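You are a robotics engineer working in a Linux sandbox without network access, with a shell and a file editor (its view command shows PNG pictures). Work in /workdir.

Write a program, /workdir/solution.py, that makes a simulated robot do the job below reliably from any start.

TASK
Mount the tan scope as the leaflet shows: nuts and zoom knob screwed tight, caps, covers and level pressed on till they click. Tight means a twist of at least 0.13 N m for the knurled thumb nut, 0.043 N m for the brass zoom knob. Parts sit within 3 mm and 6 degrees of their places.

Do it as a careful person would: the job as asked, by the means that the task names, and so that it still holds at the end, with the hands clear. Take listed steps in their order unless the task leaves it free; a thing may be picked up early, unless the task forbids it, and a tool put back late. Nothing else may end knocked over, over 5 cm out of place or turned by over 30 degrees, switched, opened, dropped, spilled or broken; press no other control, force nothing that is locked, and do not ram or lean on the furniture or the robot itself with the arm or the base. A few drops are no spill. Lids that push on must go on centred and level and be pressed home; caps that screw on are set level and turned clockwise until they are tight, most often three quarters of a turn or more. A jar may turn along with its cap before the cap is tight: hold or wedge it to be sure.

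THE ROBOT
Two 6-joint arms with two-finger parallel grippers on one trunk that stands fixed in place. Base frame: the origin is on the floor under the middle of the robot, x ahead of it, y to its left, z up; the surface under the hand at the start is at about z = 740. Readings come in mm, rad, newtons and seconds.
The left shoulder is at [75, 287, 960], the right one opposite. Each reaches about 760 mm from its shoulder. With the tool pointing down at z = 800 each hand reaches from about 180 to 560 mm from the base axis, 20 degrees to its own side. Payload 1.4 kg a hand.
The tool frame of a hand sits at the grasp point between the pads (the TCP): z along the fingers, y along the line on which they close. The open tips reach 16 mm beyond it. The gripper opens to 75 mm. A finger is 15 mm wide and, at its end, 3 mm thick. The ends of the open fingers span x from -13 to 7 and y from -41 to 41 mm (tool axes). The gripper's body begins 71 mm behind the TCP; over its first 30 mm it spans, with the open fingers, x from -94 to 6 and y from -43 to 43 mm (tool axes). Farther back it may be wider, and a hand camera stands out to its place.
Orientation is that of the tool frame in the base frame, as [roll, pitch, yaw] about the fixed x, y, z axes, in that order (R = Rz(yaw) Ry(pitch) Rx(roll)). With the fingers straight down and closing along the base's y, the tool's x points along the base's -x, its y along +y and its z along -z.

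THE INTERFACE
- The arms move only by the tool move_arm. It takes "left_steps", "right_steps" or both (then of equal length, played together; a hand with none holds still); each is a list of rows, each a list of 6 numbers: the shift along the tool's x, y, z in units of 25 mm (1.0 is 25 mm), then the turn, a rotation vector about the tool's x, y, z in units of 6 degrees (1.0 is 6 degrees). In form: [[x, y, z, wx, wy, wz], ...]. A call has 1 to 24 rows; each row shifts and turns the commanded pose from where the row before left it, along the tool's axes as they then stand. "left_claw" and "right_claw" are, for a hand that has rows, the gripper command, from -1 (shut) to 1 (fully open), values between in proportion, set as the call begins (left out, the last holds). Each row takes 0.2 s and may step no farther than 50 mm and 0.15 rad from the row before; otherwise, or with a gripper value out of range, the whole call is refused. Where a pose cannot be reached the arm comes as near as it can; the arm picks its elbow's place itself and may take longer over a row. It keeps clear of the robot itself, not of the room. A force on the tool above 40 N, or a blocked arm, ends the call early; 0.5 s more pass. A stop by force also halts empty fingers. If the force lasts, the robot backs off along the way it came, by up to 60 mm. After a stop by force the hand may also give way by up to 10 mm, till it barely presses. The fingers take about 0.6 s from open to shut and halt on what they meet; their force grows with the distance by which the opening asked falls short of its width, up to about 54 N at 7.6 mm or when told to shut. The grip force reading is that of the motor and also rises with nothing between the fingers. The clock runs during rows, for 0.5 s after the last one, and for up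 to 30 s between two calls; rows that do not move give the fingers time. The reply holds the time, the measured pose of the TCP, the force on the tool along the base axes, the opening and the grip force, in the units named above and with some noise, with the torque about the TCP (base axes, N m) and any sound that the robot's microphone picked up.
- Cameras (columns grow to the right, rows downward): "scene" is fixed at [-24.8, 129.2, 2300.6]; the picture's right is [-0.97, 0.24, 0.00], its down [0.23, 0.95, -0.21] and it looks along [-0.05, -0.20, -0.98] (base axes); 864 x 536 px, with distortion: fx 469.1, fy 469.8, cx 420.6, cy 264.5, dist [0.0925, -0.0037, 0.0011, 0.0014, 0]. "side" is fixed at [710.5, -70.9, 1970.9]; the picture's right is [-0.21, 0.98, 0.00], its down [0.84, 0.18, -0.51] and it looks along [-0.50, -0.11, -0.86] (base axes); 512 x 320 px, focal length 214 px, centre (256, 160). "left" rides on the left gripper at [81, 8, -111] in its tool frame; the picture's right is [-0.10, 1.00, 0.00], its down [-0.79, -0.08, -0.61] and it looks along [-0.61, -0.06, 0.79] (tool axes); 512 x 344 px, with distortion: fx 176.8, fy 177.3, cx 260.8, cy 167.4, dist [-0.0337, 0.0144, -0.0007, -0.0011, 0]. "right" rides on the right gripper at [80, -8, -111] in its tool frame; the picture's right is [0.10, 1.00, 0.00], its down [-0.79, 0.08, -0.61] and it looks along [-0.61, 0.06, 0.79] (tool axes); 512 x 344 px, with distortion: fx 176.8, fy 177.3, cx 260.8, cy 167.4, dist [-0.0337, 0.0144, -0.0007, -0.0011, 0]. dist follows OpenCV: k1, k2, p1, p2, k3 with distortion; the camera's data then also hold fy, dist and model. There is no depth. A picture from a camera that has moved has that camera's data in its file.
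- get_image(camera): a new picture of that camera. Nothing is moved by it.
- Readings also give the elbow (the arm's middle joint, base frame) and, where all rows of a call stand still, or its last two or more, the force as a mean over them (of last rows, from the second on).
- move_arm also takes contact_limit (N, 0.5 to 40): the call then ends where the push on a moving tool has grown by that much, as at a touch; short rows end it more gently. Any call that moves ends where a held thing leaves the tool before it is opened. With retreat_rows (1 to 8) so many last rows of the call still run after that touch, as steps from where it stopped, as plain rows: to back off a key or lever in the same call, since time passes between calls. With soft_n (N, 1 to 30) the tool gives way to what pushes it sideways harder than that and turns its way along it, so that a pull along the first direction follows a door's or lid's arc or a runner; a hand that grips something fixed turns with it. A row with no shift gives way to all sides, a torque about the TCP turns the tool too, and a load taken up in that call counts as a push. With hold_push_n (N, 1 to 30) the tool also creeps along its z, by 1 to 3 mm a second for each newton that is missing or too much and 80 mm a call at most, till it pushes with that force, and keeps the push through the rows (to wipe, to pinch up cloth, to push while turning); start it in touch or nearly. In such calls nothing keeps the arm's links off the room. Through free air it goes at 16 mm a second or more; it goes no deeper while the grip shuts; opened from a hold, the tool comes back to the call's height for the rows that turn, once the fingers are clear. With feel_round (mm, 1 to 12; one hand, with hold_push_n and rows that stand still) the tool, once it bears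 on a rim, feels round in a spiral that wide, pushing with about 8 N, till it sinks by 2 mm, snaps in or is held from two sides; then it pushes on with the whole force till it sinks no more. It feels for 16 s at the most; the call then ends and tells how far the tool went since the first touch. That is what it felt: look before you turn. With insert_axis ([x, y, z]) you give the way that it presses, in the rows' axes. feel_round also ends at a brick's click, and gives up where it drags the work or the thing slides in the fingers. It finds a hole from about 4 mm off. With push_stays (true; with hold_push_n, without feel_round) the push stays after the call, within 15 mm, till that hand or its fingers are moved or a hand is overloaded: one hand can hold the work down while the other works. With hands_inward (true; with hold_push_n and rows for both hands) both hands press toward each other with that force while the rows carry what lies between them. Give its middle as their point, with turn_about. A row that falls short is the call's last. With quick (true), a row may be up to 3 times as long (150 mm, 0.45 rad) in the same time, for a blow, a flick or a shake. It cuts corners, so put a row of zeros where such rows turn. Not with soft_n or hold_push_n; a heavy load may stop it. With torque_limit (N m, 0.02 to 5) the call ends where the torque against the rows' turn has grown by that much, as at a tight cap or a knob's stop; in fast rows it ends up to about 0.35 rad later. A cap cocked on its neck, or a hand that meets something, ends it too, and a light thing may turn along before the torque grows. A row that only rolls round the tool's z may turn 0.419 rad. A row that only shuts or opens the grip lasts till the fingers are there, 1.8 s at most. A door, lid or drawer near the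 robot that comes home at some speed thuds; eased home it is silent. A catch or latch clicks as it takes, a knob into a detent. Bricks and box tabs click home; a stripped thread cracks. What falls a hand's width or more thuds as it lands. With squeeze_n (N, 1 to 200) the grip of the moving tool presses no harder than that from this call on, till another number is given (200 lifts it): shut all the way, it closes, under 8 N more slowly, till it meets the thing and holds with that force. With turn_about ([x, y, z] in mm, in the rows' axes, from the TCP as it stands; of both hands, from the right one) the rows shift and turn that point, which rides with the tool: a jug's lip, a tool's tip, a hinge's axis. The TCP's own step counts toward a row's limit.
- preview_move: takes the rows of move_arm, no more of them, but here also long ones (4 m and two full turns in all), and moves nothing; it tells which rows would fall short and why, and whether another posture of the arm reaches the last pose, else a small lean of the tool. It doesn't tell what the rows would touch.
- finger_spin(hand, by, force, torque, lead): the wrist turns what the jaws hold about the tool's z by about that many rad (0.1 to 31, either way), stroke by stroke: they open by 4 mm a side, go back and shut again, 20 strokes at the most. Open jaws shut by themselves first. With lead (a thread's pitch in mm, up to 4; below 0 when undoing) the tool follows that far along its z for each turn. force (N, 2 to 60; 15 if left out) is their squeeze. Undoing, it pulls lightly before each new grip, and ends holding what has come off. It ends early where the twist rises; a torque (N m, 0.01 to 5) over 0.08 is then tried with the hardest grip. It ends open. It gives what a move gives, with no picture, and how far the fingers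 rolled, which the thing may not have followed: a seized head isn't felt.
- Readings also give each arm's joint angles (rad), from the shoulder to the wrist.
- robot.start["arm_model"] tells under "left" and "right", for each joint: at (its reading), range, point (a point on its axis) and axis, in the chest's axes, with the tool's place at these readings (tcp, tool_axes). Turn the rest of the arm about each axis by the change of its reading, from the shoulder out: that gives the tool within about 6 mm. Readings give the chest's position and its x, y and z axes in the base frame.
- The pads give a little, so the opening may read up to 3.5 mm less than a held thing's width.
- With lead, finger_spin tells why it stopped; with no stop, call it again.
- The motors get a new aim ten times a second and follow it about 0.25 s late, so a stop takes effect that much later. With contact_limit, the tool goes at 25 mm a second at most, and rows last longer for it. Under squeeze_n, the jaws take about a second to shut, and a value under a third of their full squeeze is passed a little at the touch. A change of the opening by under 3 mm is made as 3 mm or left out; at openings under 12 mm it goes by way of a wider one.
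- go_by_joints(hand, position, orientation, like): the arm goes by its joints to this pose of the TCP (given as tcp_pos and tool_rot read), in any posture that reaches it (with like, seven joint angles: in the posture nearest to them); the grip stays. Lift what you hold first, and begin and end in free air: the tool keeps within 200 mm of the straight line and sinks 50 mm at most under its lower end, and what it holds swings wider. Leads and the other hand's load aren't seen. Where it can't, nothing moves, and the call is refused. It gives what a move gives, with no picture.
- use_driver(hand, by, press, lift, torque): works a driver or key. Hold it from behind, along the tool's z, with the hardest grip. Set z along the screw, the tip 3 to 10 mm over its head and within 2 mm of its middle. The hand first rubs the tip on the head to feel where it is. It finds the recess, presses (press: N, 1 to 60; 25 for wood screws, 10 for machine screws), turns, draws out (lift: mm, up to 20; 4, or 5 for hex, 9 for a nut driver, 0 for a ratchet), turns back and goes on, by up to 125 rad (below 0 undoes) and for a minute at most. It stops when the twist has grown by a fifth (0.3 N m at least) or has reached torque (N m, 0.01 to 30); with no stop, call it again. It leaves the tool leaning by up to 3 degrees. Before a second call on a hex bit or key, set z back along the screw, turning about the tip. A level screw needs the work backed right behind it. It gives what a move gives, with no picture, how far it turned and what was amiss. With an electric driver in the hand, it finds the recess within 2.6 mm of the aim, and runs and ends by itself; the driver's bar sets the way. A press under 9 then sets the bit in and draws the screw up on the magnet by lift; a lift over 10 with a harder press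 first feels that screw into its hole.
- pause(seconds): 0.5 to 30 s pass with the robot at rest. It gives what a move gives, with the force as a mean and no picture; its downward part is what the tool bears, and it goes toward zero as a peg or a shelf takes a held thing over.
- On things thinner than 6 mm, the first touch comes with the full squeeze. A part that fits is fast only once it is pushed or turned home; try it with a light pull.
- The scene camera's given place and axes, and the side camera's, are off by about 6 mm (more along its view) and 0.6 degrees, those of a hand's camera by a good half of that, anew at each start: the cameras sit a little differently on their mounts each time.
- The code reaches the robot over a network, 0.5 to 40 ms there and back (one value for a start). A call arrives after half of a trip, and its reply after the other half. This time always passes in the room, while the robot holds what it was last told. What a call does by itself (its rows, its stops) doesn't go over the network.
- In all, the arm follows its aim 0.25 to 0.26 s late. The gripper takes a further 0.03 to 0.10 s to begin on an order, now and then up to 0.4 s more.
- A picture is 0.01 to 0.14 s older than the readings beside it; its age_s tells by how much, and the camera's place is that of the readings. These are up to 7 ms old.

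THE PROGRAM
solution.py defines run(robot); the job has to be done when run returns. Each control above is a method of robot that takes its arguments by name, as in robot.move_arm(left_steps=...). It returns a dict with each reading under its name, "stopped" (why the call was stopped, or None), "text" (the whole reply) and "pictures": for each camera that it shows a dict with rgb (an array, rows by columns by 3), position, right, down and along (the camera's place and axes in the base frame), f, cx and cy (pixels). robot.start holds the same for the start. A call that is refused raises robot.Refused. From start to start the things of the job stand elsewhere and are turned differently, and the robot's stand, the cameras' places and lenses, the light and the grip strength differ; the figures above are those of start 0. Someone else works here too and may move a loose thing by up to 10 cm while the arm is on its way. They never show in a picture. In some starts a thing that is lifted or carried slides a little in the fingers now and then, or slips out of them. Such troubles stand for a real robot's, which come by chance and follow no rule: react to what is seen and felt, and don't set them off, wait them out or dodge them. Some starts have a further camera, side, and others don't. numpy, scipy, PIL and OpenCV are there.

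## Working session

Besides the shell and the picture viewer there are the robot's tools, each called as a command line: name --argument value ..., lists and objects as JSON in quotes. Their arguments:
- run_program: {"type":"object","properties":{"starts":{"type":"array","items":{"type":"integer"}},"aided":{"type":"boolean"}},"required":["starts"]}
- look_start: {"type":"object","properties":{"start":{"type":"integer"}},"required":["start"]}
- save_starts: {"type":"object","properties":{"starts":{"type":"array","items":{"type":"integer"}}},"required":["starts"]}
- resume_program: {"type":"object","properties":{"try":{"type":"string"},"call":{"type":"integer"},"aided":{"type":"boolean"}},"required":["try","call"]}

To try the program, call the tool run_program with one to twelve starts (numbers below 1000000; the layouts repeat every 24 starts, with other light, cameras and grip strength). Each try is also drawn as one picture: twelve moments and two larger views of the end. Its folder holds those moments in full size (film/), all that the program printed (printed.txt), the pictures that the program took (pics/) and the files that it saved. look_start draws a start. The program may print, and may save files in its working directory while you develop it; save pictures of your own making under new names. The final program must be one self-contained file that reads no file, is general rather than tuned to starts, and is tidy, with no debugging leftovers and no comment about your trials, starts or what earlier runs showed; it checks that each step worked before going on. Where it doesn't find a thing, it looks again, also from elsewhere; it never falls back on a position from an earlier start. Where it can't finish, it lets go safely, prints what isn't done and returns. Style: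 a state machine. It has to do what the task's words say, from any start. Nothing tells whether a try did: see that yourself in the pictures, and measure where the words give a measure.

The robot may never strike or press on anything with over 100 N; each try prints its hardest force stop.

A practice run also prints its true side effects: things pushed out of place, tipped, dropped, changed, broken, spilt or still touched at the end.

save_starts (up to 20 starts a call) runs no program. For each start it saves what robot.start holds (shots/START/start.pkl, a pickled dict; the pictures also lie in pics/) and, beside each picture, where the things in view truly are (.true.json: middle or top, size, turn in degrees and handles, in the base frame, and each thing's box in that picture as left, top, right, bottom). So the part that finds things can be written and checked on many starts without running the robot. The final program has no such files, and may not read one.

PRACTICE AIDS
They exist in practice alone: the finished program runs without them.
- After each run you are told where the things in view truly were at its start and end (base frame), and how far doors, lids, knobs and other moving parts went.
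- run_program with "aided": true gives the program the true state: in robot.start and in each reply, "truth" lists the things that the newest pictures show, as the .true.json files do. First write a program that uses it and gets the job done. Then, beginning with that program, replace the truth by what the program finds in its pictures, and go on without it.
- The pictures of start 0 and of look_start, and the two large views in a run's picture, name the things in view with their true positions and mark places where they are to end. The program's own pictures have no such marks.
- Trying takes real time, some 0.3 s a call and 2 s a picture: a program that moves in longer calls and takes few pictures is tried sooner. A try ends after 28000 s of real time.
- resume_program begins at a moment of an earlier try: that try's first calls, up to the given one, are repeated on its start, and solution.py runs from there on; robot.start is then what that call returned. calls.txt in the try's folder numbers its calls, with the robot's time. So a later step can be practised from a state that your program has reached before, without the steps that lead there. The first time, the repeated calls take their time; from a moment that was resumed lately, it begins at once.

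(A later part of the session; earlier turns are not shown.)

```bash
cd /workdir; cat src/k_kit.py src/l_skills.py
```

```text
# ---------------------------------------------------------------------------
# The leaflet's steps, and the grips that suit each part
# ---------------------------------------------------------------------------

PITCH = 0.8


class Thread:
    """loose: how far above its seat the part stands before it is turned; top and width: of its head;
    snug and firm: the twists in N m that end the running down and the tightening."""

    def __init__(self, loose, top, width, snug, firm):
        self.loose, self.top, self.width, self.snug, self.firm = loose, top, width, snug, firm


class Step:
    """A part's seat in its host's frame. Above the seat, the part meets the host's rim at 'entry'
    and is surely in below 'inside', no more than 'play' to the side. It is let go at one of the
    'drops'. A thread too short to be felt is tried by a 'twist' and a pull. Against a push from
    the side, the work is held down at one of the 'braces', in the jig's frame."""

    def __init__(self, name, kind, host, seat, entry, inside, play=2.6, drops=(0.0,), snaps=False,
                 thread=None, twist=0, braces=()):
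        self.name, self.kind, self.host, self.seat = name, kind, host, seat
        self.entry, self.inside, self.play = entry, inside, play
        self.snaps, self.thread, self.twist, self.braces = snaps, thread, twist, braces
        self.drops = (thread.loose,) if thread else drops
        self.falls = len(drops) > 1


NUT_THREAD = Thread(loose=4.7, top=14.5, width=20.4, snug=0.1, firm=0.27)
KNOB_THREAD = Thread(loose=4.0, top=17.0, width=14.0, snug=0.04, firm=0.085)
NUT_HEIGHT = SADDLE_TOP + EAR + 14.2
CAP_TOP = [(0, 0, AXIS_HEIGHT + 38.7)]
NUT_TOPS = [(x, y, NUT_HEIGHT + NUT_THREAD.top) for x in (-STUD_X, STUD_X) for y in (-STUD_Y, STUD_Y)]
STEPS = [
    Step("scope", "scope", "jig", pose((0, 0, AXIS_HEIGHT)), 20, 3, play=1.5),
    Step("red strap", "red strap", "jig", pose((0, -STUD_Y, SADDLE_TOP)), 15.7, 12.5, drops=(4, 7, 10)),
    Step("plain strap", "plain strap", "jig", pose((0, STUD_Y, SADDLE_TOP)), 15.7, 12.5, drops=(4, 7, 10)),
    *(Step("%s %s nut" % (side, end), "nut", "jig", pose((x, y, NUT_HEIGHT)), 9.2, 7, thread=NUT_THREAD)
      for side, x in (("far", STUD_X), ("near", -STUD_X)) for end, y in (("right", -STUD_Y), ("left", STUD_Y))),
    Step("zoom knob", "knob", "scope", pose((0, BOSS_Y, 40)), 6.3, 9, thread=KNOB_THREAD, twist=50),
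    Step("large cap", "large cap", "scope", pose((0, 0, 28.7)), 13.8, 9.5, snaps=True),
    Step("small cap", "small cap", "scope", pose((-28.7, 0, 0), rot(Y, -90)), 12, 8, snaps=True,
         braces=CAP_TOP + NUT_TOPS),
    Step("big cover", "big cover", "scope", pose((0, -159, 0), rot(X, 90)), 13, 9, snaps=True, braces=CAP_TOP),
    Step("small cover", "small cover", "scope", pose((0, 159, 0), rot(X, -90)), 13, 9, snaps=True, braces=CAP_TOP),
    Step("level", "level", "red strap", pose((0, 0, SEAT_TOP - 8)), 8, 5, snaps=True),
]


def leaned(point, closing, width, leans, depths=(9, 11.5), cost=0.0, lean_cost=0.02, start=-Z, **details):
    """Grips from above the part, leaned about the closing line, with the camera on either side."""
    return [grip_at(point, sign * closing, rot(closing, lean) @ start, width, depth,
                    cost=cost + lean_cost * abs(lean) + 0.3 * (depth - depths[0]), **details)
            for lean in leans for sign in (1, -1) for depth in depths]


def round_grips(height, width, length, depths=(9, 11)):
    """Grips across a round part at some height of it, also for tight places, and grips from end to end."""
    rim = (-max(width / 2 - 7, 0), 0, 0)
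    return (leaned((0, 0, height), Y, width, range(0, 181, 10), depths, lean_cost=0)
            + leaned((0, 0, height), Y, width, range(0, 181, 15), depths[-1:], cost=3, lean_cost=0, play=6)
            + leaned(rim, Z, length, [0], (9, 11.5), cost=2, start=X))


def scope_grips():
    """Across its saddle, by its top turret, or round its tube from any side."""
    saddle = leaned((-6, 0, 0), X, 48.4, range(-50, 51, 10), (9,))
    turret = [leaned((0, 0, 27), rot(Z, yaw) @ X, 22, range(-30, 31, 10), (9,), cost=7) for yaw in range(0, 180, 45)]
    tube = [leaned((0, y, 0), rot(Y, roll) @ X, 30, (-15, 0, 15), (8,), cost=5, start=rot(Y, roll) @ -Z)
            for y in (-31, 31) for roll in range(0, 360, 15)]
    return sum(turret + tube, saddle)


@functools.cache
def grips_of(kind):
    slight, steep, sideways = range(0, 51, 10), range(0, 136, 15), range(-45, 46, 15)
    ends = leaned((0, 0, 4.5), X, 71.6, steep, (9, 12), cost=6, lean_cost=0)
    ears = [grip for x in (-28, 28) for grip in leaned((x, -1, EAR / 2), Z, EAR, sideways, (9,), cost=1, start=Y)]
    grips = {
        "scope": scope_grips,
        "red strap": lambda: (leaned((0, 0, 22), Y, 19.6, slight) + ends + ears
                              + leaned((0, 0, 24.5), X, 21.6, steep, (10, 12), cost=1, lean_cost=0)),
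        "plain strap": lambda: leaned((0, 0, 17.5), Y, 19.6, slight, (8,)) + ends + ears,
        "level": lambda: (leaned((0, 0, 15), Y, 15.2, slight, (10, 12))
                          + leaned((0, 0, 14), X, 29.2, steep, (10, 12), cost=0.5, lean_cost=0)
                          + leaned((0, -1, 14), Z, 12, sideways, (9, 11.5), cost=2, start=Y)),
        "nut": lambda: round_grips(8.7, 20.4, 29),
        "knob": lambda: round_grips(10, 14, 34, (9, 12)),
        "large cap": lambda: round_grips(2.5, 33.8, 20),
        "small cap": lambda: round_grips(2.5, 28, 19.4),
        "big cover": lambda: round_grips(1, 58, 17.4, (8,)),
        "small cover": lambda: round_grips(1, 47.2, 17.4, (8,)),
    }[kind]()
    return [grip for grip in grips if grip.fits(SHAPES[kind])]


# ---------------------------------------------------------------------------
# Working in touch: guiding a part home, holding the work, and screwing a part down
# ---------------------------------------------------------------------------

class Descent:
    """Takes the part in a hand straight down to a frame that is fixed to a host; above 'entry' it
    is in free air. The hand keeps to one line, which is drawn anew only by 'aim' and 'stay'."""

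    def __init__(self, world, arm, host, frame, up, entry):
        self.world, self.arm, self.part, self.host, self.entry = world, arm, arm.held, host, entry
        self.rest = inverse(host.pose) @ frame
        self.axes = host.pose[:3, :3].T @ align(Z, up)
        self.eyes, self.twist = [arm], 0.0
        self.aim(np.zeros(2))

    def aim(self, aside):
        self.line = shifted(self.rest, self.axes[:, :2] @ aside) @ inverse(self.part.local)

    def stay(self):
        self.line, self.twist = inverse(self.host.pose) @ self.arm.tool, 0.0

    def offset_at(self, tool):
        """Where the part is, sideways and up from its rest, for a tool pose in the host's frame."""
        return (apply(tool, self.part.local[:3, 3]) - self.rest[:3, 3]) @ self.axes

    @property
    def offset(self):
        return self.offset_at(inverse(self.host.pose) @ self.arm.tool)

    @property
    def height(self):
        return self.offset[2]

    def tool(self, height):
        twist = self.rest @ pose(rotation=rot(Z, -self.twist)) @ inverse(self.rest)
        return self.host.pose @ twist @ shifted(self.line, self.axes[:, 2] * (height - self.offset_at(self.line)[2]))

    def look(self):
        """Looks with each camera that is at hand; False if none of them makes out the part."""
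        if not self.arm.grips():
            raise Trouble("the %s slipped out" % self.part.kind)
        return any([self.world.look(arm, [self.host]).fits[self.part].good for arm in self.eyes])

    def hover(self, height, aside=np.zeros(2)):
        """Holds the part at a height and looks, till the pictures agree."""
        self.aim(aside)
        for _ in range(4):
            self.arm.settle(self.tool(height), 1.2)
            self.look()
            self.aim(aside)
            if self.arm.miss(self.tool(height)) < 1.5:
                break
        if self.arm.settle(self.tool(height), 0.6, 5) > 4:
            raise Trouble("the %s can't be brought over its place" % self.part.kind)

    def command(self, height, force=0.0):
        up = self.host.pose[:3, :3] @ self.axes[:, 2]
        self.arm.drive([self.arm.command_for(self.tool(height), -force * up)], step=4)
        if not self.arm.grips():
            raise Trouble("the %s slipped out" % self.part.kind)

    def slide(self, goal):
        """Moves the part up or down by small steps; False if it is held back."""
        start = self.height
        for target in np.linspace(start, goal, math.ceil(abs(goal - start) / 2.5) + 1)[1:]:
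            self.command(target)
            if abs(self.height - target) > 5:
                return False
            if min(self.height, target) > self.entry + 1.5:
                self.arm.trim += 0.5 * twist_between(self.arm.tool, self.tool(target))
        return True

    def push(self, force):
        self.command(max(self.height - 1, -2), force)

    def relax(self):
        """Takes the strain out of the arm, and leaves the part just touching."""
        self.line = shifted(self.line, self.axes[:, :2] @ (self.offset - self.offset_at(self.line))[:2])
        self.command(self.height - 1)
        self.arm.hand.loosen(PLAY)
        self.world.jig.loosen(spreads((0.5, 0.5, 0), (0, 0, 0.2)))

    def withdraw(self):
        """Lifts the part straight up from wherever it has got to."""
        self.stay()
        self.slide(max(self.entry + 5, self.height + 3))

    def clicked(self):
        return any(word in sound for sound in self.world.heard for word in ("snap", "click"))

    def press(self):
        """Pushes ever harder, till the part clicks or the work gives way."""
        for force in range(7, 32, 3):
            if not self.clicked() and self.height > -3 - 0.25 * force:
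                self.push(force)
        self.relax()

    def screw_in(self, degrees):
        for self.twist in np.linspace(0, degrees, 4)[1:]:
            self.command(self.height - 3)

    def is_fast(self):
        """Whether the part resists a light pull; if it doesn't, it is drawn out."""
        if self.slide(self.height + 12):
            return False
        self.relax()
        return True

    def enter(self, step, drop):
        """One attempt to put a step's part on; after a miss it is lifted clear again."""
        self.world.heard.clear()
        self.slide(drop if step.falls else drop - 7)
        if self.height > step.inside - 2 and not self.clicked():
            self.push(5)
        if not (step.snaps and self.height < 3):
            self.relax()
            self.look()
        inside = drop - 4 < self.height < step.inside and norm(self.offset[:2]) < step.play
        if step.snaps and (inside or self.height < 3):
            self.press()
            inside = self.clicked() or self.is_fast()
        elif inside and step.twist:
            self.screw_in(step.twist)
            inside = self.is_fast()
        if not inside:
            self.withdraw()
        return inside


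class Brace:
    """The free hand's shut fingertips bear down on the work, so that it can neither slide nor tip."""

    def __init__(self, world, arm, tool):
        self.world, self.arm, self.touch = world, arm, inverse(world.jig.pose) @ tool

    def tool(self, height):
        return shifted(self.world.jig.pose @ self.touch, height * Z)

    def bear_down(self):
        arm = self.arm
        for height in (16, 7):
            self.world.look(arm)
            arm.settle(self.tool(height), 1.5, 3)
        for height, force in ((0, 0), (-1, 5), (-1, 11), (-1, 18)):
            arm.drive([arm.command_for(self.tool(height), -force * Z)], step=4)
            if arm.miss(self.tool(0)) > 7:
                raise Trouble("the %s hand finds no hold on the work" % arm.side)

    def lift(self):
        self.arm.drive([self.arm.command_for(self.tool(height)) for height in (0, 5, BACK_OFF)], step=5)


class Turning:
    """Screws a part down stroke by stroke, with the fingertips round its head."""

    def __init__(self, world, part, host, step):
        self.world, self.part, self.host, self.seat, self.thread = world, part, host, step.seat, step.thread
        self.turned = 360 * (self.thread.loose - np.clip(self.height, 0, self.thread.loose)) / PITCH
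        clearance = Clearance(world, [part])
        options = [self.longest_stroke(clearance, arm, lean, depth)
                   for arm in world.arms for lean in (0, 10, -10, 20, -20, 30, -30) for depth in (7.2, 5.5)]
        _, self.arm, self.grip, self.first, self.last = max(options, key=lambda option: option[0])
        if self.first - self.last < 40:
            raise Trouble("no room to turn the %s" % part.kind)
        self.yaw = (self.first + self.last) / 2

    @property
    def height(self):
        return apply(inverse(self.host.pose @ self.seat), self.part.pose[:3, 3])[2]

    def longest_stroke(self, clearance, arm, lean, depth):
        """A merit, the arm, the grip, and the first and last yaw of a clockwise stroke.
        The fingertips reach 'depth' below the top of the part when it is home."""
        grip = grip_at((0, 0, self.thread.top - depth + 5.7), Y, rot(Y, lean) @ -Z, self.thread.width, 9, play=8)
        tools = self.host.pose @ self.seat @ pose(np.zeros((36, 3)), spun(Z, np.arange(0, 360, 10) * DEG)) @ grip.local
        reach = np.maximum(reach_cost(arm, tools), reach_cost(arm, tools + pose(BACK_OFF * Z) - pose()) / 2)
        usable = (reach < 1.5) & (crowding(arm, tools, grip.opening) < 1.8)
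        good = [free and clearance.of_hand(grip.hulls, tool) > 2 for free, tool in zip(usable, tools)]
        count, start = max((len(list(itertools.takewhile(bool, np.roll(good, -start)))), start) for start in range(36))
        spare = max(count - 21, 0) / 2
        merit = min(count, 21) - abs(lean) / 4 + spare / 4 + depth
        return merit, arm, grip, 10 * (start + count - 1 - spare), 10 * (start + spare)

    def tool(self, yaw, above=0.0):
        return self.host.pose @ self.seat @ pose((0, 0, above), rot(Z, yaw)) @ self.grip.local

    def swing(self, yaw, pace, **options):
        """Rolls the hand about the part, 'pace' degrees a row; False if the twist stopped it."""
        shares = np.linspace(0, 1, min(math.ceil(abs(yaw - self.yaw) / pace) + 2, 24) + 1)[1:]
        yaws = self.yaw + (yaw - self.yaw) * (shares / 2 + (1 - np.cos(np.pi * shares)) / 4)
        arrived = self.arm.drive([self.arm.command_for(self.tool(between)) for between in yaws], **options)
        middle = (self.yaw + yaw) / 2
        self.yaw = middle + twist_between(self.tool(middle), self.arm.tool)[5] / DEG
        if self.arm.fell_short:
            raise Trouble("the %s arm has no room for its stroke" % self.arm.side)
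        return arrived

    def look(self):
        self.world.jig.loosen(spreads((0.7, 0.7, 0), (0, 0, 0.4)))
        self.world.look(self.arm, [self.host])

    def stroke(self, firm, look):
        """Takes a new grip and turns. Gives whether the twist ended it, and how far it went."""
        arm, middle = self.arm, (self.first + self.last) / 2
        start, end = (middle + 20, middle - 20) if firm else (self.first, self.last)
        self.swing(start, 20, quick=True)
        if look:
            self.look()
        if arm.settle(self.tool(start), 1.5, 3) > 5:
            raise Trouble("the fingers can't get round the %s" % self.part.kind)
        width = arm.fingers(0, squeeze_n=200 if firm else 12)
        if abs(width - self.thread.width + 0.7) > 3:
            self.part.found = width > 4
            raise Trouble("the fingers missed the %s" % self.part.kind)
        self.yaw = start
        if firm:
            stopped = not self.swing(end, 2, torque_limit=self.thread.firm)
        else:
            stopped = not self.swing(end, 15, torque_limit=self.thread.snug, quick=True)
        arm.fingers(self.grip.opening)
        self.turned += start - self.yaw
        self.part.local = self.seat @ pose((0, 0, max(self.thread.loose - PITCH * self.turned / 360, 0)))
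        return stopped, start - self.yaw

    def tighten(self):
        """Runs the part down with a light grip, then makes firm strokes till two of them hardly turn it."""
        expected = 360 * self.thread.loose / PITCH
        firm, short_strokes = False, 0
        for count in itertools.count(1):
            stopped, gain = self.stroke(firm, count % 4 == 0 or firm and not short_strokes)
            short_strokes = short_strokes + 1 if firm and stopped and gain < 15 else 0
            if short_strokes == 2:
                break
            if self.turned > 2.2 * expected or count > 120:
                raise Trouble("the %s doesn't get tight" % self.part.kind)
            firm = stopped or not firm and self.turned > 1.2 * expected
        self.arm.glide(self.tool(self.yaw, BACK_OFF), 8)
        self.part.loosen(spreads((0.3, 0.3, 2), 0.5))
        self.look()
        if self.turned < 0.75 * expected and self.height > 1.5:
            raise Trouble("the %s stopped short of its seat" % self.part.kind)
```

```bash
cd /workdir; cat src/m_job.py
```

```text
# ---------------------------------------------------------------------------
# The job
# ---------------------------------------------------------------------------

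# Places in the board's frame to look at.
OVERVIEWS = [(x, y, 0) for y in (230, -230) for x in (-70, 110)]
CLOSE_VIEWS = [(x, y, 0) for y in (-370, -80, 80, 370) for x in (170, 20, -130)]
# Offsets to try when a part lands on the rim of its seat.
AIMS = [np.zeros(2)] * 3 + [rot(Z, 137.5 * k)[:2, 0] * 0.75 * math.sqrt(k) for k in range(1, 9)]
MOST_TROUBLES = 10


class Job:
    """The state machine: each state is a method that gives the next one."""

    def __init__(self, robot):
        self.robot, self.world = robot, World(robot)
        self.todo, self.mounted = list(STEPS), {}
        self.views, self.found_again, self.cleared, self.layings = [], [], [], []
        self.arm, self.moving = self.world.arms[0], None
        self.part = self.move = self.descent = self.drop = self.brace = None
        self.troubles = self.inspections = 0

    def run(self, state=None):
        state = state or self.find_board
        while state and self.troubles < MOST_TROUBLES + 3:
            try:
                state = state()
            except (Trouble, self.robot.Refused) as trouble:
                print("Trouble:", trouble)
                self.troubles += 1
                self.arm.mishaps.append(self.arm.tool)
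                state = self.recover
        for step in self.todo:
            print("Not done:", step.name)

    # Helpers

    @property
    def helper(self):
        return self.world.other(self.arm)

    def host_of(self, step):
        return self.world.jig if step.host == "jig" else self.world.part(step.host)

    def seat_of(self, step):
        """Where a step's part is to go, once its host has been mounted."""
        before = [other for other in self.todo if other.kind == step.host]
        return (self.seat_of(before[0]) if before else self.host_of(step).pose) @ step.seat

    def to_come(self, steps):
        """The shapes and poses that some steps will add to the work."""
        return [(SHAPES[step.kind], self.seat_of(step)) for step in steps]

    def loose_parts(self):
        return [part for part in self.world.parts if part.found and part not in self.mounted.values()]

    def ways(self, part):
        return [(arm, grip) for arm in self.world.arms for grip in grips_of(part.kind)]

    def sweep(self, arm, tool, opening=None):
        try:
            path = route(self.world, arm, tool, arm.hand.opening if opening is None else opening)
            if len(path) > 1 and not arm.sweep(path, opening=opening):
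                raise Trouble("the %s arm was stopped on its way" % arm.side)
        except Trouble:
            arm.mishaps += [tool] if arm.grips() or not arm.held else []
            raise

    def park(self, arm):
        tool = pose((270, 450 * arm.sign, 1010), hand_axes(20 * arm.sign, 10))
        if arm.miss(tool) > 50:
            self.sweep(arm, tool)

    def travel(self, arm, tool, opening=None):
        """Parks the other arm and takes this one to a pose."""
        self.arm = self.world.other(arm)
        self.park(self.arm)
        self.arm = arm
        self.sweep(arm, tool, opening)

    def retreat(self, arm):
        """Draws an empty hand back along its fingers, or else upward."""
        ways = [arm.tool @ pose((0, 0, -BACK_OFF)), shifted(arm.tool, BACK_OFF * Z)]
        costs = reach_cost(arm, np.array(ways)) + crowding(arm, np.array(ways), arm.hand.opening)
        arm.glide(ways[int(np.isinf(costs[0]))], 8)

    def dismiss_helper(self):
        if self.brace:
            self.brace.lift()
        self.brace = None
        self.park(self.helper)

    def view_of(self, points, distance, watch=(), across=None):
        """A view of some points, as a list: it is empty where no hand can get there."""
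        found = vantage(self.world, self.world.arms, points, distance, watch, across)
        if not found:
            return []
        self.travel(*found, WIDEST)
        return [self.world.look(self.arm, watch)]

    def view_of_place(self, place, distance):
        return self.view_of(apply(self.world.board.pose, [place]) + 10 * Z, distance)

    def sight_of(self, arm, part):
        return unit(apply(part.pose, part.mesh.centre) - arm.camera.pose[:3, 3])

    def grip_tool(self, back):
        take = self.move.take
        frame = self.part.mesh.nearest_spin(self.part.pose, take.frame)
        return frame @ inverse(take.frame) @ take.tool @ pose((0, 0, -back))

    def held_grip(self):
        """The planned grip, with the part as it really sits in the fingers."""
        grip = self.move.grip
        return Grip(inverse(self.part.local), grip.point, grip.width, play=grip.opening - grip.width)

    def let_go(self, host, local, spread):
        self.arm.fingers(self.move.grip.opening)
        self.arm.part_with()
        self.descent = None
        self.part.set(host, local, spread)
        self.retreat(self.arm)

    def lose(self, part):
        part.hand_to(self.world.board)
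        part.found = False
        self.mounted = {step: other for step, other in self.mounted.items() if other is not part}

    def is_at(self, part, frame):
        return norm(part.pose[:3, 3] - frame[:3, 3]) < 2.4 and part.mesh.turn_between(part.pose, frame) < 5

    # Finding things

    def find_board(self):
        world = self.world
        pictures = [Picture(self.robot.start["pictures"][arm.side]) for arm in world.arms]
        for lean in (0, 15, -15, 0):
            if world.locate_board(pictures):
                for arm, picture in zip(world.arms, pictures):
                    world.look(arm, picture=picture)
                return self.search
            for arm in world.arms:
                arm.sweep(joint_path([arm.links.joints, arm.joints_for(pose((300, 190 * arm.sign, 1080), hand_axes(0, lean)))]))
            pictures = [arm.picture() for arm in world.arms]
        print("The work board is nowhere to be seen.")
        return None

    def searches(self):
        """Ever more views: of a lost part's place from two sides, of the whole board, and of its parts from close by."""
        world, views, self.views = self.world, self.views, []
        lost = [part for part in world.missing() if part.parent]
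        if len(lost) == 1:
            marks = marks_of(lost[0].mesh, lost[0].pose)
            marks[:, 2] -= max(marks[:, 2].min() - world.board.pose[2, 3] - 10, 0) * (lost[0].kind != "scope")
            views += self.view_of(marks, 230)
            views += self.view_of(marks, 230, across=unit(marks.mean(0) - self.arm.camera.pose[:3, 3]))
            yield views
        views = [view for place in OVERVIEWS for view in self.view_of_place(place, 280)]
        yield views
        close = []
        for place in CLOSE_VIEWS:
            close = close[-1:] + self.view_of_place(place, 220)
            yield close + sorted(views, key=lambda view: norm(inverse(view.eye)[:3, 3] - place))[:2]

    def search(self):
        world = self.world
        before = {part: world.on_board(part) for part in world.missing() if part.parent}
        if not any(discover(world, views) for views in self.searches()):
            print("Not found:", ", ".join(part.kind for part in world.missing()))
            self.troubles += 3
        self.found_again = [part for part, local in before.items()
                            if part.found and norm(world.on_board(part)[:3, 3] - local[:3, 3]) < 6]
        return self.choose

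    # Planning

    def choose(self):
        if self.troubles >= MOST_TROUBLES:
            return self.finish
        if not self.todo:
            return self.inspect
        step = self.todo[0]
        if step in self.mounted:
            return self.tighten
        if not any(part.kind == step.kind for part in self.loose_parts()):
            return self.search
        plan = step.kind == "scope" and self.plan_clearing() or self.plan_step(step)
        if not plan:
            for part in self.loose_parts():
                part.found = part.kind != step.kind
            raise Trouble("no way to take the %s to its place" % step.kind)
        self.part, self.move = plan
        return self.approach

    def stops_for(self, part):
        """Free places for a part that the finished work leaves free too."""
        steps = [step for step in self.todo if step.kind != part.kind and step.kind in ("scope", "big cover", "small cover")]
        return free_sites(self.world, part, Clearance(self.world, [part], self.to_come(steps * (part.kind != "scope"))))

    def plan_step(self, step):
        """A part and a move for a step. One that lies awkwardly may first be laid down somewhere better."""
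        seat, plan, bound = self.seat_of(step), None, 30.0
        clearances = {part: Clearance(self.world, [part]) for part in self.loose_parts() if part.kind == step.kind}
        seats = {part: Seat(clearance, step, seat) for part, clearance in clearances.items()}
        for part, clearance in clearances.items():
            move = plan_move(self.ways(part), Source(clearance, part), seats[part], bound)
            if move:
                plan, bound = (part, move), move.cost
        movable = [part for part in clearances if self.layings.count(part) < 5]
        for part in movable:
            if bound > (16 if step.kind == "scope" else 9):
                source = Source(clearances[part], part, askew=True)
                move = plan_detour(self.ways(part), source, self.stops_for(part), seats[part], bound - 3)
                if move:
                    plan, bound = (part, move), move.cost + 3
        for part in movable:
            if not plan:
                source = Source(clearances[part], part, askew=True)
                move = plan_nearer(self.ways(part), source, self.stops_for(part), part.mesh, seat)
                plan = move and (part, move)
        return plan

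    def plan_clearing(self):
        """A part and a move for it, if it would be hard to get at when its turn comes."""
        world, scope = self.world, self.world.part("scope")
        for part in self.loose_parts():
            if part is not scope and part not in self.cleared + self.layings:
                own = next(step for step in self.todo if step.kind == part.kind)
                later = Clearance(world, [part, scope], self.to_come(self.todo[:self.todo.index(own)]))
                ways, source = self.ways(part), Source(Clearance(world, [part]), part, askew=True)
                cost = least_cost(ways, Source(later, part, askew=True), 30)
                if cost > 6 and least_cost(ways, source, 30) < cost - 3:
                    move = plan_detour(ways, source, self.stops_for(part), Seat(later, own, self.seat_of(own)), 30)
                    if move:
                        return part, move
                self.cleared.append(part)
        return None

    # Taking a part

    def approach(self):
        world, part, arm = self.world, self.part, self.move.arm
        planned = world.on_board(part)
        self.travel(arm, self.grip_tool(BACK_OFF), self.move.grip.opening)
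        view = world.look(arm, [part])
        there, self.found_again = part in self.found_again or confirm(world, view, part), []
        now = world.on_board(part)
        if there and norm(now[:3, 3] - planned[:3, 3]) < 4 and part.mesh.turn_between(now, planned) < 9:
            return self.grasp
        self.troubles += 0.5
        if there:
            return self.choose
        self.views, part.found = [view], False
        return self.search

    def grasp(self):
        world, part, arm, grip = self.world, self.part, self.arm, self.move.grip
        arm.settle(self.grip_tool(13), 3, 2)
        world.look(arm, [part])
        arm.glide(self.grip_tool(0), 6)
        if arm.miss(self.grip_tool(0)) > 6 or arm.settle(self.grip_tool(0)) > 4:
            part.found = False
            raise Trouble("the fingers can't get round the %s" % part.kind)
        if not -4 < arm.fingers(0, squeeze_n=200) - grip.width < 2.5:
            part.found = False
            raise Trouble("the fingers missed the %s" % part.kind)
        arm.pick_up(part, grip)
        arm.glide(shifted(arm.tool, BACK_OFF * Z), 8)
        if not arm.grips():
            raise Trouble("the %s slipped out" % part.kind)
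        world.look(arm)
        return self.carry if isinstance(self.move.site, Seat) else self.set_aside

    def set_aside(self):
        """Lays the held part down on a free spot."""
        world, part, arm, grip = self.world, self.part, self.arm, self.held_grip()
        stance = not isinstance(self.move.site, Seat) and self.move.site.stance(arm, grip)
        if not stance:
            stances = [site.stance(arm, grip) for site in self.stops_for(part)]
            stance = min(filter(None, stances), key=lambda stance: stance.cost, default=self.move.take)
        descent = Descent(world, arm, world.board, stance.frame, Z, 15 if part.kind == "scope" else 3)
        self.travel(arm, descent.tool(BACK_OFF))
        self.descent = descent
        descent.look()
        descent.hover(descent.entry + 7)
        descent.slide(-8)
        descent.relax()
        self.let_go(world.board, descent.rest, LYING)
        self.layings.append(part)
        view = world.look(arm, [part])
        if confirm(world, view, part):
            return self.choose
        self.views, part.found = [view], False
        return self.search

    # Mounting it

    def carry(self):
        world, arm, step = self.world, self.arm, self.todo[0]
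        seat = self.seat_of(step)
        site = Seat(Clearance(world, [self.part]), step, seat)
        stance = site.stance(arm, self.held_grip())
        if not stance:
            if travel_between(self.part.local, inverse(self.move.grip.local)) > 15 or arm.mishaps:
                return self.set_aside
            site, stance = self.move.site, self.move.leave
        self.drop = site.drop_of(stance)
        frame = self.part.mesh.nearest_spin(seat, stance.frame)
        descent = Descent(world, arm, self.host_of(step), frame, seat[:3, 2], step.entry)
        self.travel(arm, descent.tool(step.entry + 15))
        self.descent = descent
        descent.look()
        return self.assist

    def assist(self):
        """The free hand holds the work down where it could slide, and else watches from another side."""
        world, step, helper = self.world, self.todo[0], self.helper
        tools = [self.descent.tool(height) for height in (step.entry + 15, self.drop)]
        others = [self.arm.balls_at(tool, self.move.grip.opening) for tool in tools + [tools[1] @ pose((0, 0, -BACK_OFF))]]
        for _ in range(3):
            try:
                tool = step.braces and brace_pose(world, helper, apply(world.jig.pose, step.braces), others)
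                if isinstance(tool, np.ndarray):
                    self.sweep(helper, shifted(tool, BACK_OFF * Z), 0)
                    self.brace = Brace(world, helper, tool)
                    self.brace.bear_down()
                    break
                marks = marks_of(self.part.mesh, tools[1] @ self.part.local)
                found = vantage(world, [helper], marks, 210, [self.part], self.sight_of(self.arm, self.part), others)
                if found:
                    self.sweep(*found, WIDEST)
                    self.descent.eyes.append(helper)
                break
            except Trouble as trouble:
                print("Trouble:", trouble)
                helper.mishaps.append(helper.tool)
                self.dismiss_helper()
        return self.insert

    def insert(self):
        step, descent = self.todo[0], self.descent
        for aim in AIMS:
            if norm(aim) < step.play - 0.4:
                descent.hover(step.entry + 5, aim)
                if descent.enter(step, self.drop):
                    return self.release
        raise Trouble("the %s doesn't go on" % step.name)

    def release(self):
        """Lets go. A part that hasn't been felt to hold has to be seen in its place."""
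        step, part, descent = self.todo[0], self.part, self.descent
        host, local = descent.host, descent.rest @ pose((0, 0, self.drop if step.thread else 0))
        self.let_go(host, local, spreads(1.5, 2.5))
        views = [self.world.look(arm, [part]) for arm in descent.eyes]
        self.dismiss_helper()
        if not (step.snaps or step.twist):
            if not any(view.fits[part].good for view in views):
                views += self.view_of(marks_of(part.mesh, part.pose), 200, [part])
            if not any(view.fits[part].good for view in views) or not self.is_at(part, host.pose @ local):
                self.views = views[-1:]
                self.lose(part)
                raise Trouble("the %s doesn't sit right" % step.name)
        self.mounted[step] = part
        if step.kind != "scope":
            part.set(host, local, spreads(0.5, 1))
        return self.tighten if step.thread else self.next_step

    def tighten(self):
        world, step = self.world, self.todo[0]
        self.part = self.mounted[step]
        turning = Turning(world, self.part, self.host_of(step), step)
        arm = turning.arm
        self.travel(arm, turning.tool(turning.yaw, BACK_OFF), turning.grip.opening)
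        world.look(arm)
        arm.settle(turning.tool(turning.yaw, 18), 3, 2)
        world.look(arm)
        arm.glide(turning.tool(turning.yaw), 6)
        arm.settle(turning.tool(turning.yaw))
        turning.tighten()
        return self.next_step

    def next_step(self):
        self.todo.pop(0)
        self.troubles = 0
        for arm in self.world.arms:
            arm.mishaps.clear()
        return self.choose

    # Ending, and mending

    def inspect(self):
        """Looks the work over from both ends. A part that has come off is put on again."""
        self.inspections += 1
        views = []
        for end in (1, -1):
            marks = apply(self.world.jig.pose, [(0, 60 * end, 100), (0, 150 * end, 90)])
            views += self.view_of(marks, 220, list(self.mounted.values()))
        for step, part in list(self.mounted.items()):
            fits = [view.fits[part] for view in views if view.fits[part].amount > 40]
            if step.snaps and fits and max(fit.share for fit in fits) < 0.15:
                self.lose(part)
                self.todo.append(step)
            elif not self.is_at(part, self.seat_of(step)):
                print("Seems out of place:", step.name)
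        return self.choose if self.todo and self.inspections < 3 else self.finish

    def recover(self):
        """Gets the hands clear, and goes on from what can be seen and felt."""
        world, arm, descent = self.world, self.arm, self.descent
        self.descent = None
        if arm.held and arm.grips():
            if descent:
                descent.withdraw()
            self.dismiss_helper()
            return self.set_aside
        if arm.held:
            # What falls may knock other parts about.
            for part in [part for part in self.loose_parts() if part is arm.held or arm.held.kind == "scope"]:
                self.lose(part)
            arm.part_with()
        for part in world.missing():
            if part.parent:
                self.lose(part)
        arm.command = arm.links.reading
        arm.fingers(min(arm.hand.opening + 12, WIDEST))
        self.retreat(arm)
        world.look(arm)
        self.dismiss_helper()
        return self.search if world.missing() and self.troubles < MOST_TROUBLES else self.choose

    def finish(self):
        for arm in self.world.arms:
            self.arm = arm
            self.park(arm)


def run(robot):
    Job(robot).run()
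```

```bash
cd /workdir; cat dev/wrap.py; echo ------; cat dev/fake.py; echo ------; cat dev/harness.py; echo -----; cat dev/all.py dev/mk.sh dev/lg.sh dev/cfg.py dev/c1.py
```

```text
# dev wrapper: logs everything the job does
RESUME=None
def HOOK(j): pass
def sid(): return int(os.getcwd().split('start')[-1].split('_')[0])
CTX={}
def truth_near(w,part):
    rec=w.arms[0].robot; T=rec.truth or []
    B=[t for t in T if t['name']=='green work board']
    if B: CTX['B']=np.array([*B[0]['centre'][:2],752.]); CTX['Byaw']=B[0]['yaw']
    if 'B' not in CTX or not T: return ''
    c=apply(w.on_board(part),part.mesh.centre)
    ts=sorted([t for t in T if TN.get(t['name'])==part.kind or part.kind=='jig' and 'jig' in t['name']],key=lambda t:norm(np.array(t['centre'])-CTX['B']-c))
    return 'bel %s'%c.round(1)+(' true %s y%d t%d'%((np.array(ts[0]['centre'])-CTX['B']).astype(int),ts[0]['yaw'],ts[0]['tilt']) if ts else '')
def wrap(cls,name,after=None,before=None):
    f=getattr(cls,name) if cls else globals()[name]
    @functools.wraps(f)
    def g(*a,**k):
        b=before(*a,**k) if before else None; t=time.process_time(); r=f(*a,**k)
        if after: after(r,b,time.process_time()-t,*a,**k)
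        return r
    if cls: setattr(cls,name,g)
    else: globals()[name]=g
def a_look(view,T0,dt,w,arm,watch=(),picture=None):
    n=arm.robot.n
    log('   look',n,arm.side,tw(twist_between(T0,inverse(w.board.pose)@arm.tool)),fitstr(view.fits),'jig',tw(twist_between(pose(),w.jig.local)),'%.1fs'%dt)
    if arm.held: log('    held',tw(twist_between(inverse(CTX['job'].move.grip.local),arm.held.local)),truth_near(w,arm.held))
    open(f'v_{n:04d}_{arm.side}.pkl','wb').write(dumps(([(b.kind,inverse(arm.camera.pose)@b.pose) for b in w.bodies()],[a.hand.opening for a in w.arms],arm.gain)))
wrap(World,'look',a_look,lambda w,arm,*a,**k:inverse(w.board.pose)@arm.tool)
def a_send(r,b,dt,arm,rows,opening=None,**k):
    extra=[l for l in arm.text.split('\n') if l and not l.startswith(('left','right','time_s','chest','stopped'))]
    if arm.stopped or extra: log('   !',arm.robot.n,arm.side,(arm.stopped or '')[:110],extra)
    if opening is not None and len(rows)<3: log('   fingers',arm.robot.n,opening,'->',arm.hand.opening,arm.robot.last[arm.side+'_gripper_force'])
wrap(Arm,'send',a_send)
def force(arm): return np.array(arm.robot.last[arm.side+'_contact_force'])
def a_settle(r,n,dt,arm,tool,*a): log('   settle %.1f in %d'%(r,arm.robot.n-n),'trim',tw(arm.trim))
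wrap(Arm,'settle',a_settle,lambda arm,*a:arm.robot.n)
def a_cmd(r,b,dt,d,h,f=0):
    e=twist_between(d.tool(h),d.arm.tool)
    log('   cmd',d.arm.robot.n,'h %.1f f %d'%(h,f),'off',d.offset.round(1),'rot',(e[3:]/DEG).round(1),'F',(force(d.arm)@d.host.pose[:3,:3]@d.axes).round(0),truth_near(d.world,d.part))
wrap(Descent,'command',a_cmd)
wrap(Descent,'enter',lambda r,b,dt,d,step,drop:log('  ENTER',step.name,r,'aim',b,'h %.1f'%d.height),lambda d,*a:d.aim.round(1))
def a_stroke(r,b,dt,t,firm,look): log('   stroke',t.arm.robot.n,'firm' if firm else '','stop' if r[0] else '','%.0f'%r[1],'sum %.2f'%(t.turned/360),'off',tw(twist_between(t.tool(t.yaw),t.arm.tool)),truth_near(t.world,t.part))
wrap(Turning,'stroke',a_stroke)
wrap(Turning,'__init__',lambda r,b,dt,t,*a:log('  turning',t.arm.side,t.first,t.last,'lean %.0f'%angle_between(t.grip.local[:3,2],-Z),'%.1fs'%dt))
def sg(s): return '%s %s tilt %.0f a%.0f q%.2f s%.2f m%.0f%s'%(s.kind,s.middle.round(),angle_between(s.local[:3,2],Z),s.area,s.quality,s.share,s.merit,'*'*int(s.convincing))
def a_judge(r,b,dt,*a):
    if CTX.get('conf'): log('    judge',sg(r))
wrap(Search,'judge',a_judge)
def a_conf(r,b,dt,w,view,part): CTX['conf']=0; log('  confirm',part.kind,r,part.found,truth_near(w,part),'%.1fs'%dt)
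wrap(None,'confirm',a_conf,lambda *a:CTX.update(conf=1))
def a_disc(r,b,dt,w,views,parts):
    log('  discover',len(views),r,[p.kind for p in parts if not p.found],'%.1fs'%dt,'|',audit(w,alltruth(sid())) if len(parts)>5 else [truth_near(w,p) for p in parts if p.found])
wrap(None,'discover',a_disc)
def a_choose(r,b,dt,j):
    if r.__name__=='approach':
        m=j.move; log('  plan',j.part.kind,j.world.on_board(j.part)[:3,3].round(),m.arm.side,type(m.site).__name__,'cost %.1f (%.1f %.1f %.1f)'%(m.cost,m.grip.cost,m.take.cost,m.leave.cost),'w',m.grip.width,'take z,x',m.take.tool[:3,2],m.take.tool[:3,0],'leave',m.leave.tool[:3,2],m.leave.tool[:3,0],'%.1fs'%dt)
wrap(Job,'choose',a_choose)
def a_rel(r,b,dt,j):
    p=j.part; log('  released',p.kind,truth_near(j.world,p))
wrap(Job,'release',a_rel)
def a_isat(r,b,dt,j,p,frame): log('  is_at',p.kind,r,apply(inverse(frame),p.pose[:3,3]).round(1),'%.1f'%p.mesh.turn_between(p.pose,frame))
wrap(Job,'is_at',a_isat)
def a_tight(r,b,dt,j):
    s=j.todo[0]; p=j.mounted[s]; log('  tightened',apply(inverse(j.seat_of(s)),p.pose[:3,3]).round(1),truth_near(j.world,p))
wrap(Job,'tighten',a_tight)
def state_logger(name):
    f=getattr(Job,name)
    @functools.wraps(f)
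    def g(j):
        rec=j.robot; log('STATE',name,j.todo[0].name if j.todo else '-','call',rec.n,'t %.0f'%rec.t,'cpu %.0f'%time.process_time())
        if name in('choose','carry','tighten','insert','inspect','search'): save(j,name)
        try: return f(j)
        except Exception as e:
            log('TROUBLE' if isinstance(e,Trouble) else 'CRASH '+traceback.format_exc(),name,e); raise
    setattr(Job,name,g)
for _n in 'find_board survey search choose approach grasp set_aside carry insert release tighten inspect recover give_up finish'.split():
    if hasattr(Job,_n): state_logger(_n)
class _P(_P):
    def persistent_id(s,o):
        if isinstance(o,Step): return ('step',STEPS.index(o))
        if isinstance(o,Rec): return ('rec',)
        if isinstance(o,(Mesh,)): return next((('mesh',k) for k,m in SHAPES.items() if m is o),None)
        return super().persistent_id(o)
    def reducer_override(s,o):
        if isinstance(o,Site):
            d=dict(vars(o)); d['leasts']={}; d['stances']={}; return (object.__new__,(type(o),),d)
        return NotImplemented
class _U(_U):
    def persistent_load(s,p):
        if isinstance(p,str): return globals()[p]
        return STEPS[p[1]] if p[0]=='step' else SHAPES[p[1]] if p[0]=='mesh' else CTX.get('rec')
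def save(j,name): open(f'ck_{j.robot.n:04d}_{name}.pkl','wb').write(dumps(j))
def load_ck(run,n):
    f=sorted(glob.glob(f'/workdir/runs/{run}*/ck_{n:04d}_*.pkl'))[0]
    return loads(open(f,'rb').read()),f.split(f'ck_{n:04d}_')[1][:-4]
def run(robot):
    if RESUME:
        CTX['rec']=rec=Rec(robot,RESUME[1]); rec.last=robot.start; j,state=load_ck(*RESUME); CTX['job']=j
        j.run(getattr(j,HOOK(j) or state))
    else:
        rec=Rec(robot); CTX['job']=j=Job(rec); j.run()
    log('END',[s.name for s in j.todo],'t %.0f'%rec.t,'calls',rec.n,'cpu %.0f'%time.process_time())
------
# crude kinematic stand-in, only to exercise code paths:  python3 dev/fake.py START
import sys
exec(open('/workdir/dev/all.py').read())
exec(compile(open('/workdir/dev/wrap.py').read(),'wrap','exec'))
ST=int(sys.argv[1]); d=f'/tmp/fake_start{ST}'; os.system(f'rm -rf {d}; mkdir {d}'); os.chdir(d)
RGB=np.array([l[0] for l in LOOKS.values()],float)
class Fake:
    class Refused(Exception): pass
    def __init__(s):
        s.start=pickle.load(open(f'/workdir/shots/{ST}/start.pkl','rb')); s.w=World(s); seed(s.w,alltruth(ST)); s.t=0
        s.cmd={a.side:a.command.copy() for a in s.w.arms}; s.turn={}
        for a in s.w.arms: s.start['pictures'][a.side]=s.shoot(a)
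    def shoot(s,a):
        d=dict(s.start['pictures'][a.side]); P=Picture(d); T=a.links.reading@a.mount
        flat=P.flat(np.moveaxis(np.mgrid[:P.height,:P.width][::-1],0,-1)).reshape(-1,2)
        dep,own,mat,nor=cast(s.w.scene(a),flat); im=RGB[mat]*(1.05-.2*np.abs(nor[:,:1])*(mat>2)[:,None])
        d.update(rgb=np.uint8(np.clip(cv2.GaussianBlur(im.reshape(P.height,P.width,3),(0,0),.6)+np.random.randn(P.height,P.width,3)*2,0,255)),position=T[:3,3],right=T[:3,0],down=T[:3,1],along=T[:3,2]); return d
    def get_image(s,camera): return {'stopped':None,'text':'','pictures':{camera:s.shoot(s.w.arms[camera=='right'])}}
    def move_arm(s,**k):
        side='left' if 'left_steps' in k else 'right'; a=s.w.arms[side=='right']; j=CTX['job']; text=''; stopped=None
        rows=k[side+'_steps']; assert 1<=len(rows)<=24
        if side+'_claw' in k:
            o=(k[side+'_claw']+1)*WIDEST/2; near=min(s.w.parts,key=lambda p:norm(apply(p.pose,p.mesh.centre)-a.tool[:3,3]))
            if o<1:
                step=j.todo[0]
                if step in j.mounted: o=step.thread.width-.7; s.gr=near
                else: o=j.move.grip.width-.7; near.hand_to(a.hand); a.held=near
            elif a.held:
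                p=a.held; a.held=None; p.hand_to(s.w.board)
                if j.todo[0].falls and j.descent.host is not j.world.board: p.local=shifted(p.local,-Z*j.drop)
            a.hand.opening=o
        for r in rows:
            r=np.array(r); q=3 if k.get('quick') else 1; assert norm(r[:3])*25<=50*q and norm(r[3:])*6*DEG<=.15*q,r
            s.cmd[side]=s.cmd[side]@pose(r[:3]*25,turn(r[3:]*6*DEG)); s.t+=.2
            if 'torque_limit' in k:
                s.turn[s.gr]=s.turn.get(s.gr,0)+r[5]*6
                if s.turn[s.gr]>6*360: stopped='torque'; break
        R=s.cmd[side].copy(); D=j.descent
        if a.held and D and D.arm.side==side:
            h=D.height+(R[:3,3]-D.arm.links.reading[:3,3])@(D.host.pose[:3,:3]@D.axes[:,2]); st=j.todo[0]; lo=st.drops[0] if st.thread and D.host is not j.world.board else 0
            if norm(R[:3,3]-D.arm.links.reading[:3,3])<40:
                if h<lo or D.twist>40 and h>lo+1: R=shifted(R,(lo-h)*(D.host.pose[:3,:3]@D.axes[:,2]))
                if h<-7 and st.snaps: text='heard: snap'
        J=solve(side,R@inverse(a.links.residue))
        if room_in_joints(J)<-.02: log('OUT OF RANGE',J)
        a.links.follow(J,R); sg_=1 if side=='right' else -1; s.t+=.5
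        out={'stopped':stopped,'text':text,'time_s':s.t,side+'_tcp_pos':R[:3,3],side+'_tool_rot':Rotation.from_matrix(R[:3,:3]).as_euler('xyz'),side+'_gripper_width':a.hand.opening,side+'_gripper_force':0,side+'_contact_force':[0,0,0],
             side+'_joint angles':[sg_*J[0],J[1],0,J[2],J[3],math.pi/2-sg_*J[4],-sg_*J[5]]}
        return out
run(Fake())
------
# development harness: logging, checkpoints, truth helpers
import pickle, sys, time, os, json, glob, traceback
np.set_printoptions(precision=2, suppress=True, linewidth=200)
LOGF=None
def log(*a):
    global LOGF
    if LOGF is None: LOGF=open('log.txt','a')
    print(*a,file=LOGF,flush=True)
class Rec:
    "wraps the robot: counts and stores calls"
    def __init__(s,robot,n=0): s.r=robot; s.start=robot.start; s.Refused=robot.Refused; s.n=n; s.truth=robot.start.get('truth'); s.f=open('calls.pkl','ab'); s.t=robot.start.get('time_s',0); s.put('start',{},robot.start)
    def put(s,name,kw,d):
        d=dict(d)
        if name=='start' and 'pictures' in d: d['pictures']={k:v for k,v in d['pictures'].items() if k in('left','right')}
        elif d.get('pictures'): d['pictures']={k:{a:b for a,b in v.items() if a!='rgb'} for k,v in d['pictures'].items()}
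        pickle.dump((s.n,name,kw,d),s.f); s.f.flush()
    def __getattr__(s,name):
        if name.startswith('__'): raise AttributeError(name)
        def call(**kw):
            s.n+=1; d=getattr(s.r,name)(**kw); s.put(name,kw,d); s.t=d.get('time_s',s.t)
            if d.get('truth'): s.truth=d['truth']
            if 'time_s' in d: s.last=d
            return d
        return call
    def __reduce__(s): return (int,(s.n,))
def calls(run):
    f=open(glob.glob(f'/workdir/runs/{run}*/calls.pkl')[0],'rb'); out=[]
    while True:
        try: out.append(pickle.load(f))
        except EOFError: return out
import io
class _P(pickle.Pickler):
    def persistent_id(s,o):
        if isinstance(o,type) and o.__name__ in globals() and globals()[o.__name__] is o and o.__module__==__name__: return o.__name__
class _U(pickle.Unpickler):
    def persistent_load(s,p): return globals()[p]
def dumps(o): b=io.BytesIO(); _P(b).dump(o); return b.getvalue()
def loads(b): return _U(io.BytesIO(b)).load()
def checkpoint(rec,obj,tag):
    open(f'ck_{tag}.pkl','wb').write(dumps((rec.n,obj))); log('CK',tag,'call',rec.n,'t',rec.t)
def restore(robot,run,tag):
    n,obj=loads(open(glob.glob(f'/workdir/runs/{run}*/ck_{tag}.pkl')[0],'rb').read())
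    rec=Rec(robot,n); w=getattr(obj,'world',obj)
    for a in w.arms: a.robot=rec
    return rec,obj
TN={'tan scope':'scope','plain ring strap':'plain strap','ring strap with red seat':'red strap','knurled thumb nut':'nut','red spirit level':'level','brass zoom knob':'knob','large turret cap':'large cap','small turret cap':'small cap','big lens cover':'big cover','small lens cover':'small cover'}
def alltruth(start):
    seen={}
    for f in glob.glob(f'/workdir/shots/{start%24}/pics/*.true.json'):
        for t in json.load(open(f))['things']: seen[(t['name'],tuple(t['centre']))]=t
    return [seen[k] for k in sorted(seen)]
def truth_pose(t):
    n,c,yaw=TN.get(t['name']),np.array(t['centre']),t['yaw']
    if n=='scope': return pose([c[0]+.3,c[1]+.3,786.4])
    if n in('plain strap','red strap','level') and t['tilt']>60: return pose(c,rot(Z,yaw+90)@rot(X,90))@pose(-SHAPES[n].centre)
    if n=='large cap' and t['tilt']>60: return pose(c,rot(Z,yaw)@rot(X,90))
    if n=='plain strap': return pose(c-[0,0,10],rot(Z,yaw+90))
    if n=='red strap': return pose(c-[0,0,13.3],rot(Z,yaw+90))
    if n=='level': return pose(c-[0,0,9.3],rot(Z,yaw+90))
    if n in('knob','large cap'): return pose(c)
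    if n=='small cap': return pose(c,rot(Y,-90))
    if n=='big cover': return pose(c,rot(X,90))
    if n=='small cover': return pose(c,rot(X,-90))
    if n=='nut': return pose(c+[0,0,.3],rot(Z,yaw+90)@rot(Y,90))
def seed(w,things):
    B=[t for t in things if t['name']=='green work board'][0]['centre']
    w.board.set(None,pose([B[0],B[1],752]),spreads((3,3,.5),.05))
    for t in things:
        k=TN.get(t['name'])
        if k:
            p=next(p for p in w.parts if p.kind==k and not p.found); p.found=True
            p.set(w.board,inverse(w.board.pose)@truth_pose(t),spreads((1,1,.3),(.5,.5,2)))
def overlay(w,arm,pic,sc=2,crop=(0,0,512,250),g=.7):
    sn=w.scene(arm); E=Edges(pic,sn,[i for i,b in enumerate(w.bodies()) if b.kind!='table'],3,1.5 if sc>2 else 2.5)
    im=(255*(pic.rgb[crop[1]:crop[3],crop[0]:crop[2],::-1]/255)**g).astype(np.uint8); im=cv2.resize(im,None,fx=sc,fy=sc,interpolation=cv2.INTER_CUBIC)
    if len(E.flat):
        m,c=E.match(np.zeros(len(E.flat)),1.5)
        for p,cc,mm in zip((pic.pixels(E.flat)-crop[:2]+.5)*sc-.5,c,m): cv2.circle(im,(int(round(p[0])),int(round(p[1]))),0 if sc<4 else 1,(0,255,0) if cc>.3 and abs(mm)<.7 else (0,0,255),-1)
    return im[::-1,::-1].copy()
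def grid(ims,cols,out='/tmp/m.png'):
    while len(ims)%cols: ims.append(ims[0]*0)
    cv2.imwrite(out,np.vstack([np.hstack(ims[i:i+cols]) for i in range(0,len(ims),cols)]))
def fitstr(fits): return ' '.join(f'{b.kind}:{f.share:.2f}/{f.amount:.0f}' for b,f in fits.items() if f.amount>0)
def tw(t): return '[%.1f %.1f %.1f|%.1f %.1f %.1f]'%(*t[:3],*(t[3:]/DEG))
def audit(w,T,B=None):
    "compare found parts with truth things"
    if B is None: B=np.array([t['centre'] for t in T if t['name']=='green work board'][0],float); B[2]=752
    out=[]; used=set()
    for p in w.resting():
        L=w.on_board(p); c=apply(L,p.mesh.centre)
        ts=sorted([t for t in T if TN.get(t['name'])==p.kind],key=lambda t:norm(np.array(t['centre'])-B-c))
        d=norm(np.array(ts[0]['centre'])-B-c) if ts else 999; tilt=angle_between(L[:3,2],Z)
        if d>7 or (p.kind!='scope' and abs(tilt-ts[0]['tilt'])>14): out.append('BAD %s at %s d%.0f tilt %.0f/%s'%(p.kind,c.round(),d,tilt,ts and ts[0]['tilt']))
        if d<25: used.add(id(ts[0]))
    out+=['miss %s%s'%(TN[t['name']],(np.array(t['centre'])-B)[:2].astype(int)) for t in T if t['name'] in TN and id(t) not in used]
    return '; '.join(out)
-----
import glob
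for _f in sorted(glob.glob('/workdir/src/['+__import__('os').environ.get('SRC','a-z')+']_*.py'))+['/workdir/dev/harness.py']: exec(compile(open(_f).read(),_f,'exec'))
#!/bin/bash
# mk.sh experiment.py : build solution.py from src + harness + experiment
cd /workdir; cat src/?_*.py dev/harness.py "$@" > solution.py; python3 -c "import ast;ast.parse(open('/workdir/solution.py').read())"
#!/bin/bash
# lg.sh RUN from-call to-call [width] : log between two calls, fits shortened
awk -v a=$2 -v b=$3 '/^STATE/{for(i=1;i<=NF;i++) if($i=="call") c=$(i+1)} c>=a && c<=b' /workdir/runs/$1*/log.txt | sed -E 's/ (stands|small cover|big cover|small cap|large cap|level|knob|board):[0-9.]+\/[0-9]+//g; s/^ +/ /' | cut -c1-${4:-200}
RESUME=('023_start1',587)
def HOOK(j): j.todo.pop(0)
exec(open('/workdir/dev/all.py').read())
run,a,b=sys.argv[1],int(sys.argv[2]),int(sys.argv[3])
for n,name,kw,d in calls(run):
    if a<=n<=b and name!='get_image' and name!='start':
        s='left' if 'left_steps' in kw or kw.get('hand')=='left' else 'right'
        print(n,name,s,len(kw.get(s+'_steps',[])),{k:v for k,v in kw.items() if 'steps' not in k},'t',d['time_s'],np.array(d[s+'_tcp_pos']),'F',np.array(d[s+'_contact_force']),'T',np.array(d[s+'_torque']),'w',d[s+'_gripper_width'],d[s+'_gripper_force'],d['stopped'] or '',[l for l in d['text'].split('\n') if l and not l.startswith(('left','right','time_s','chest','stopped'))])
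```

```bash
cd /workdir; cat dev/sub.py; grep -h "short by" runs/02[34]*/log.txt | cut -c1-260 | head; ls runs | tail -30 | tr '\n' ' '
```

```text
def sub(f,a,b,n=1):
    f='/workdir/'+f; s=open(f).read(); assert s.count(a)==n,(f,a,s.count(a)); open(f,'w').write(s.replace(a,b))
006_start5 007_start16 007_start2 007_start9 008_start1 009_start1 010_start1 011_start1 012_start1 013_start1 014_start1 015_start1 016_start1 017_start1 018_start1 019_start1 020_start1 021_start1 021_start2 021_start7 022_start1 023_start1 023_start2 023_start7 023_start8 024_start1 025_start0 025_start1 025_start2 025_start3 
```

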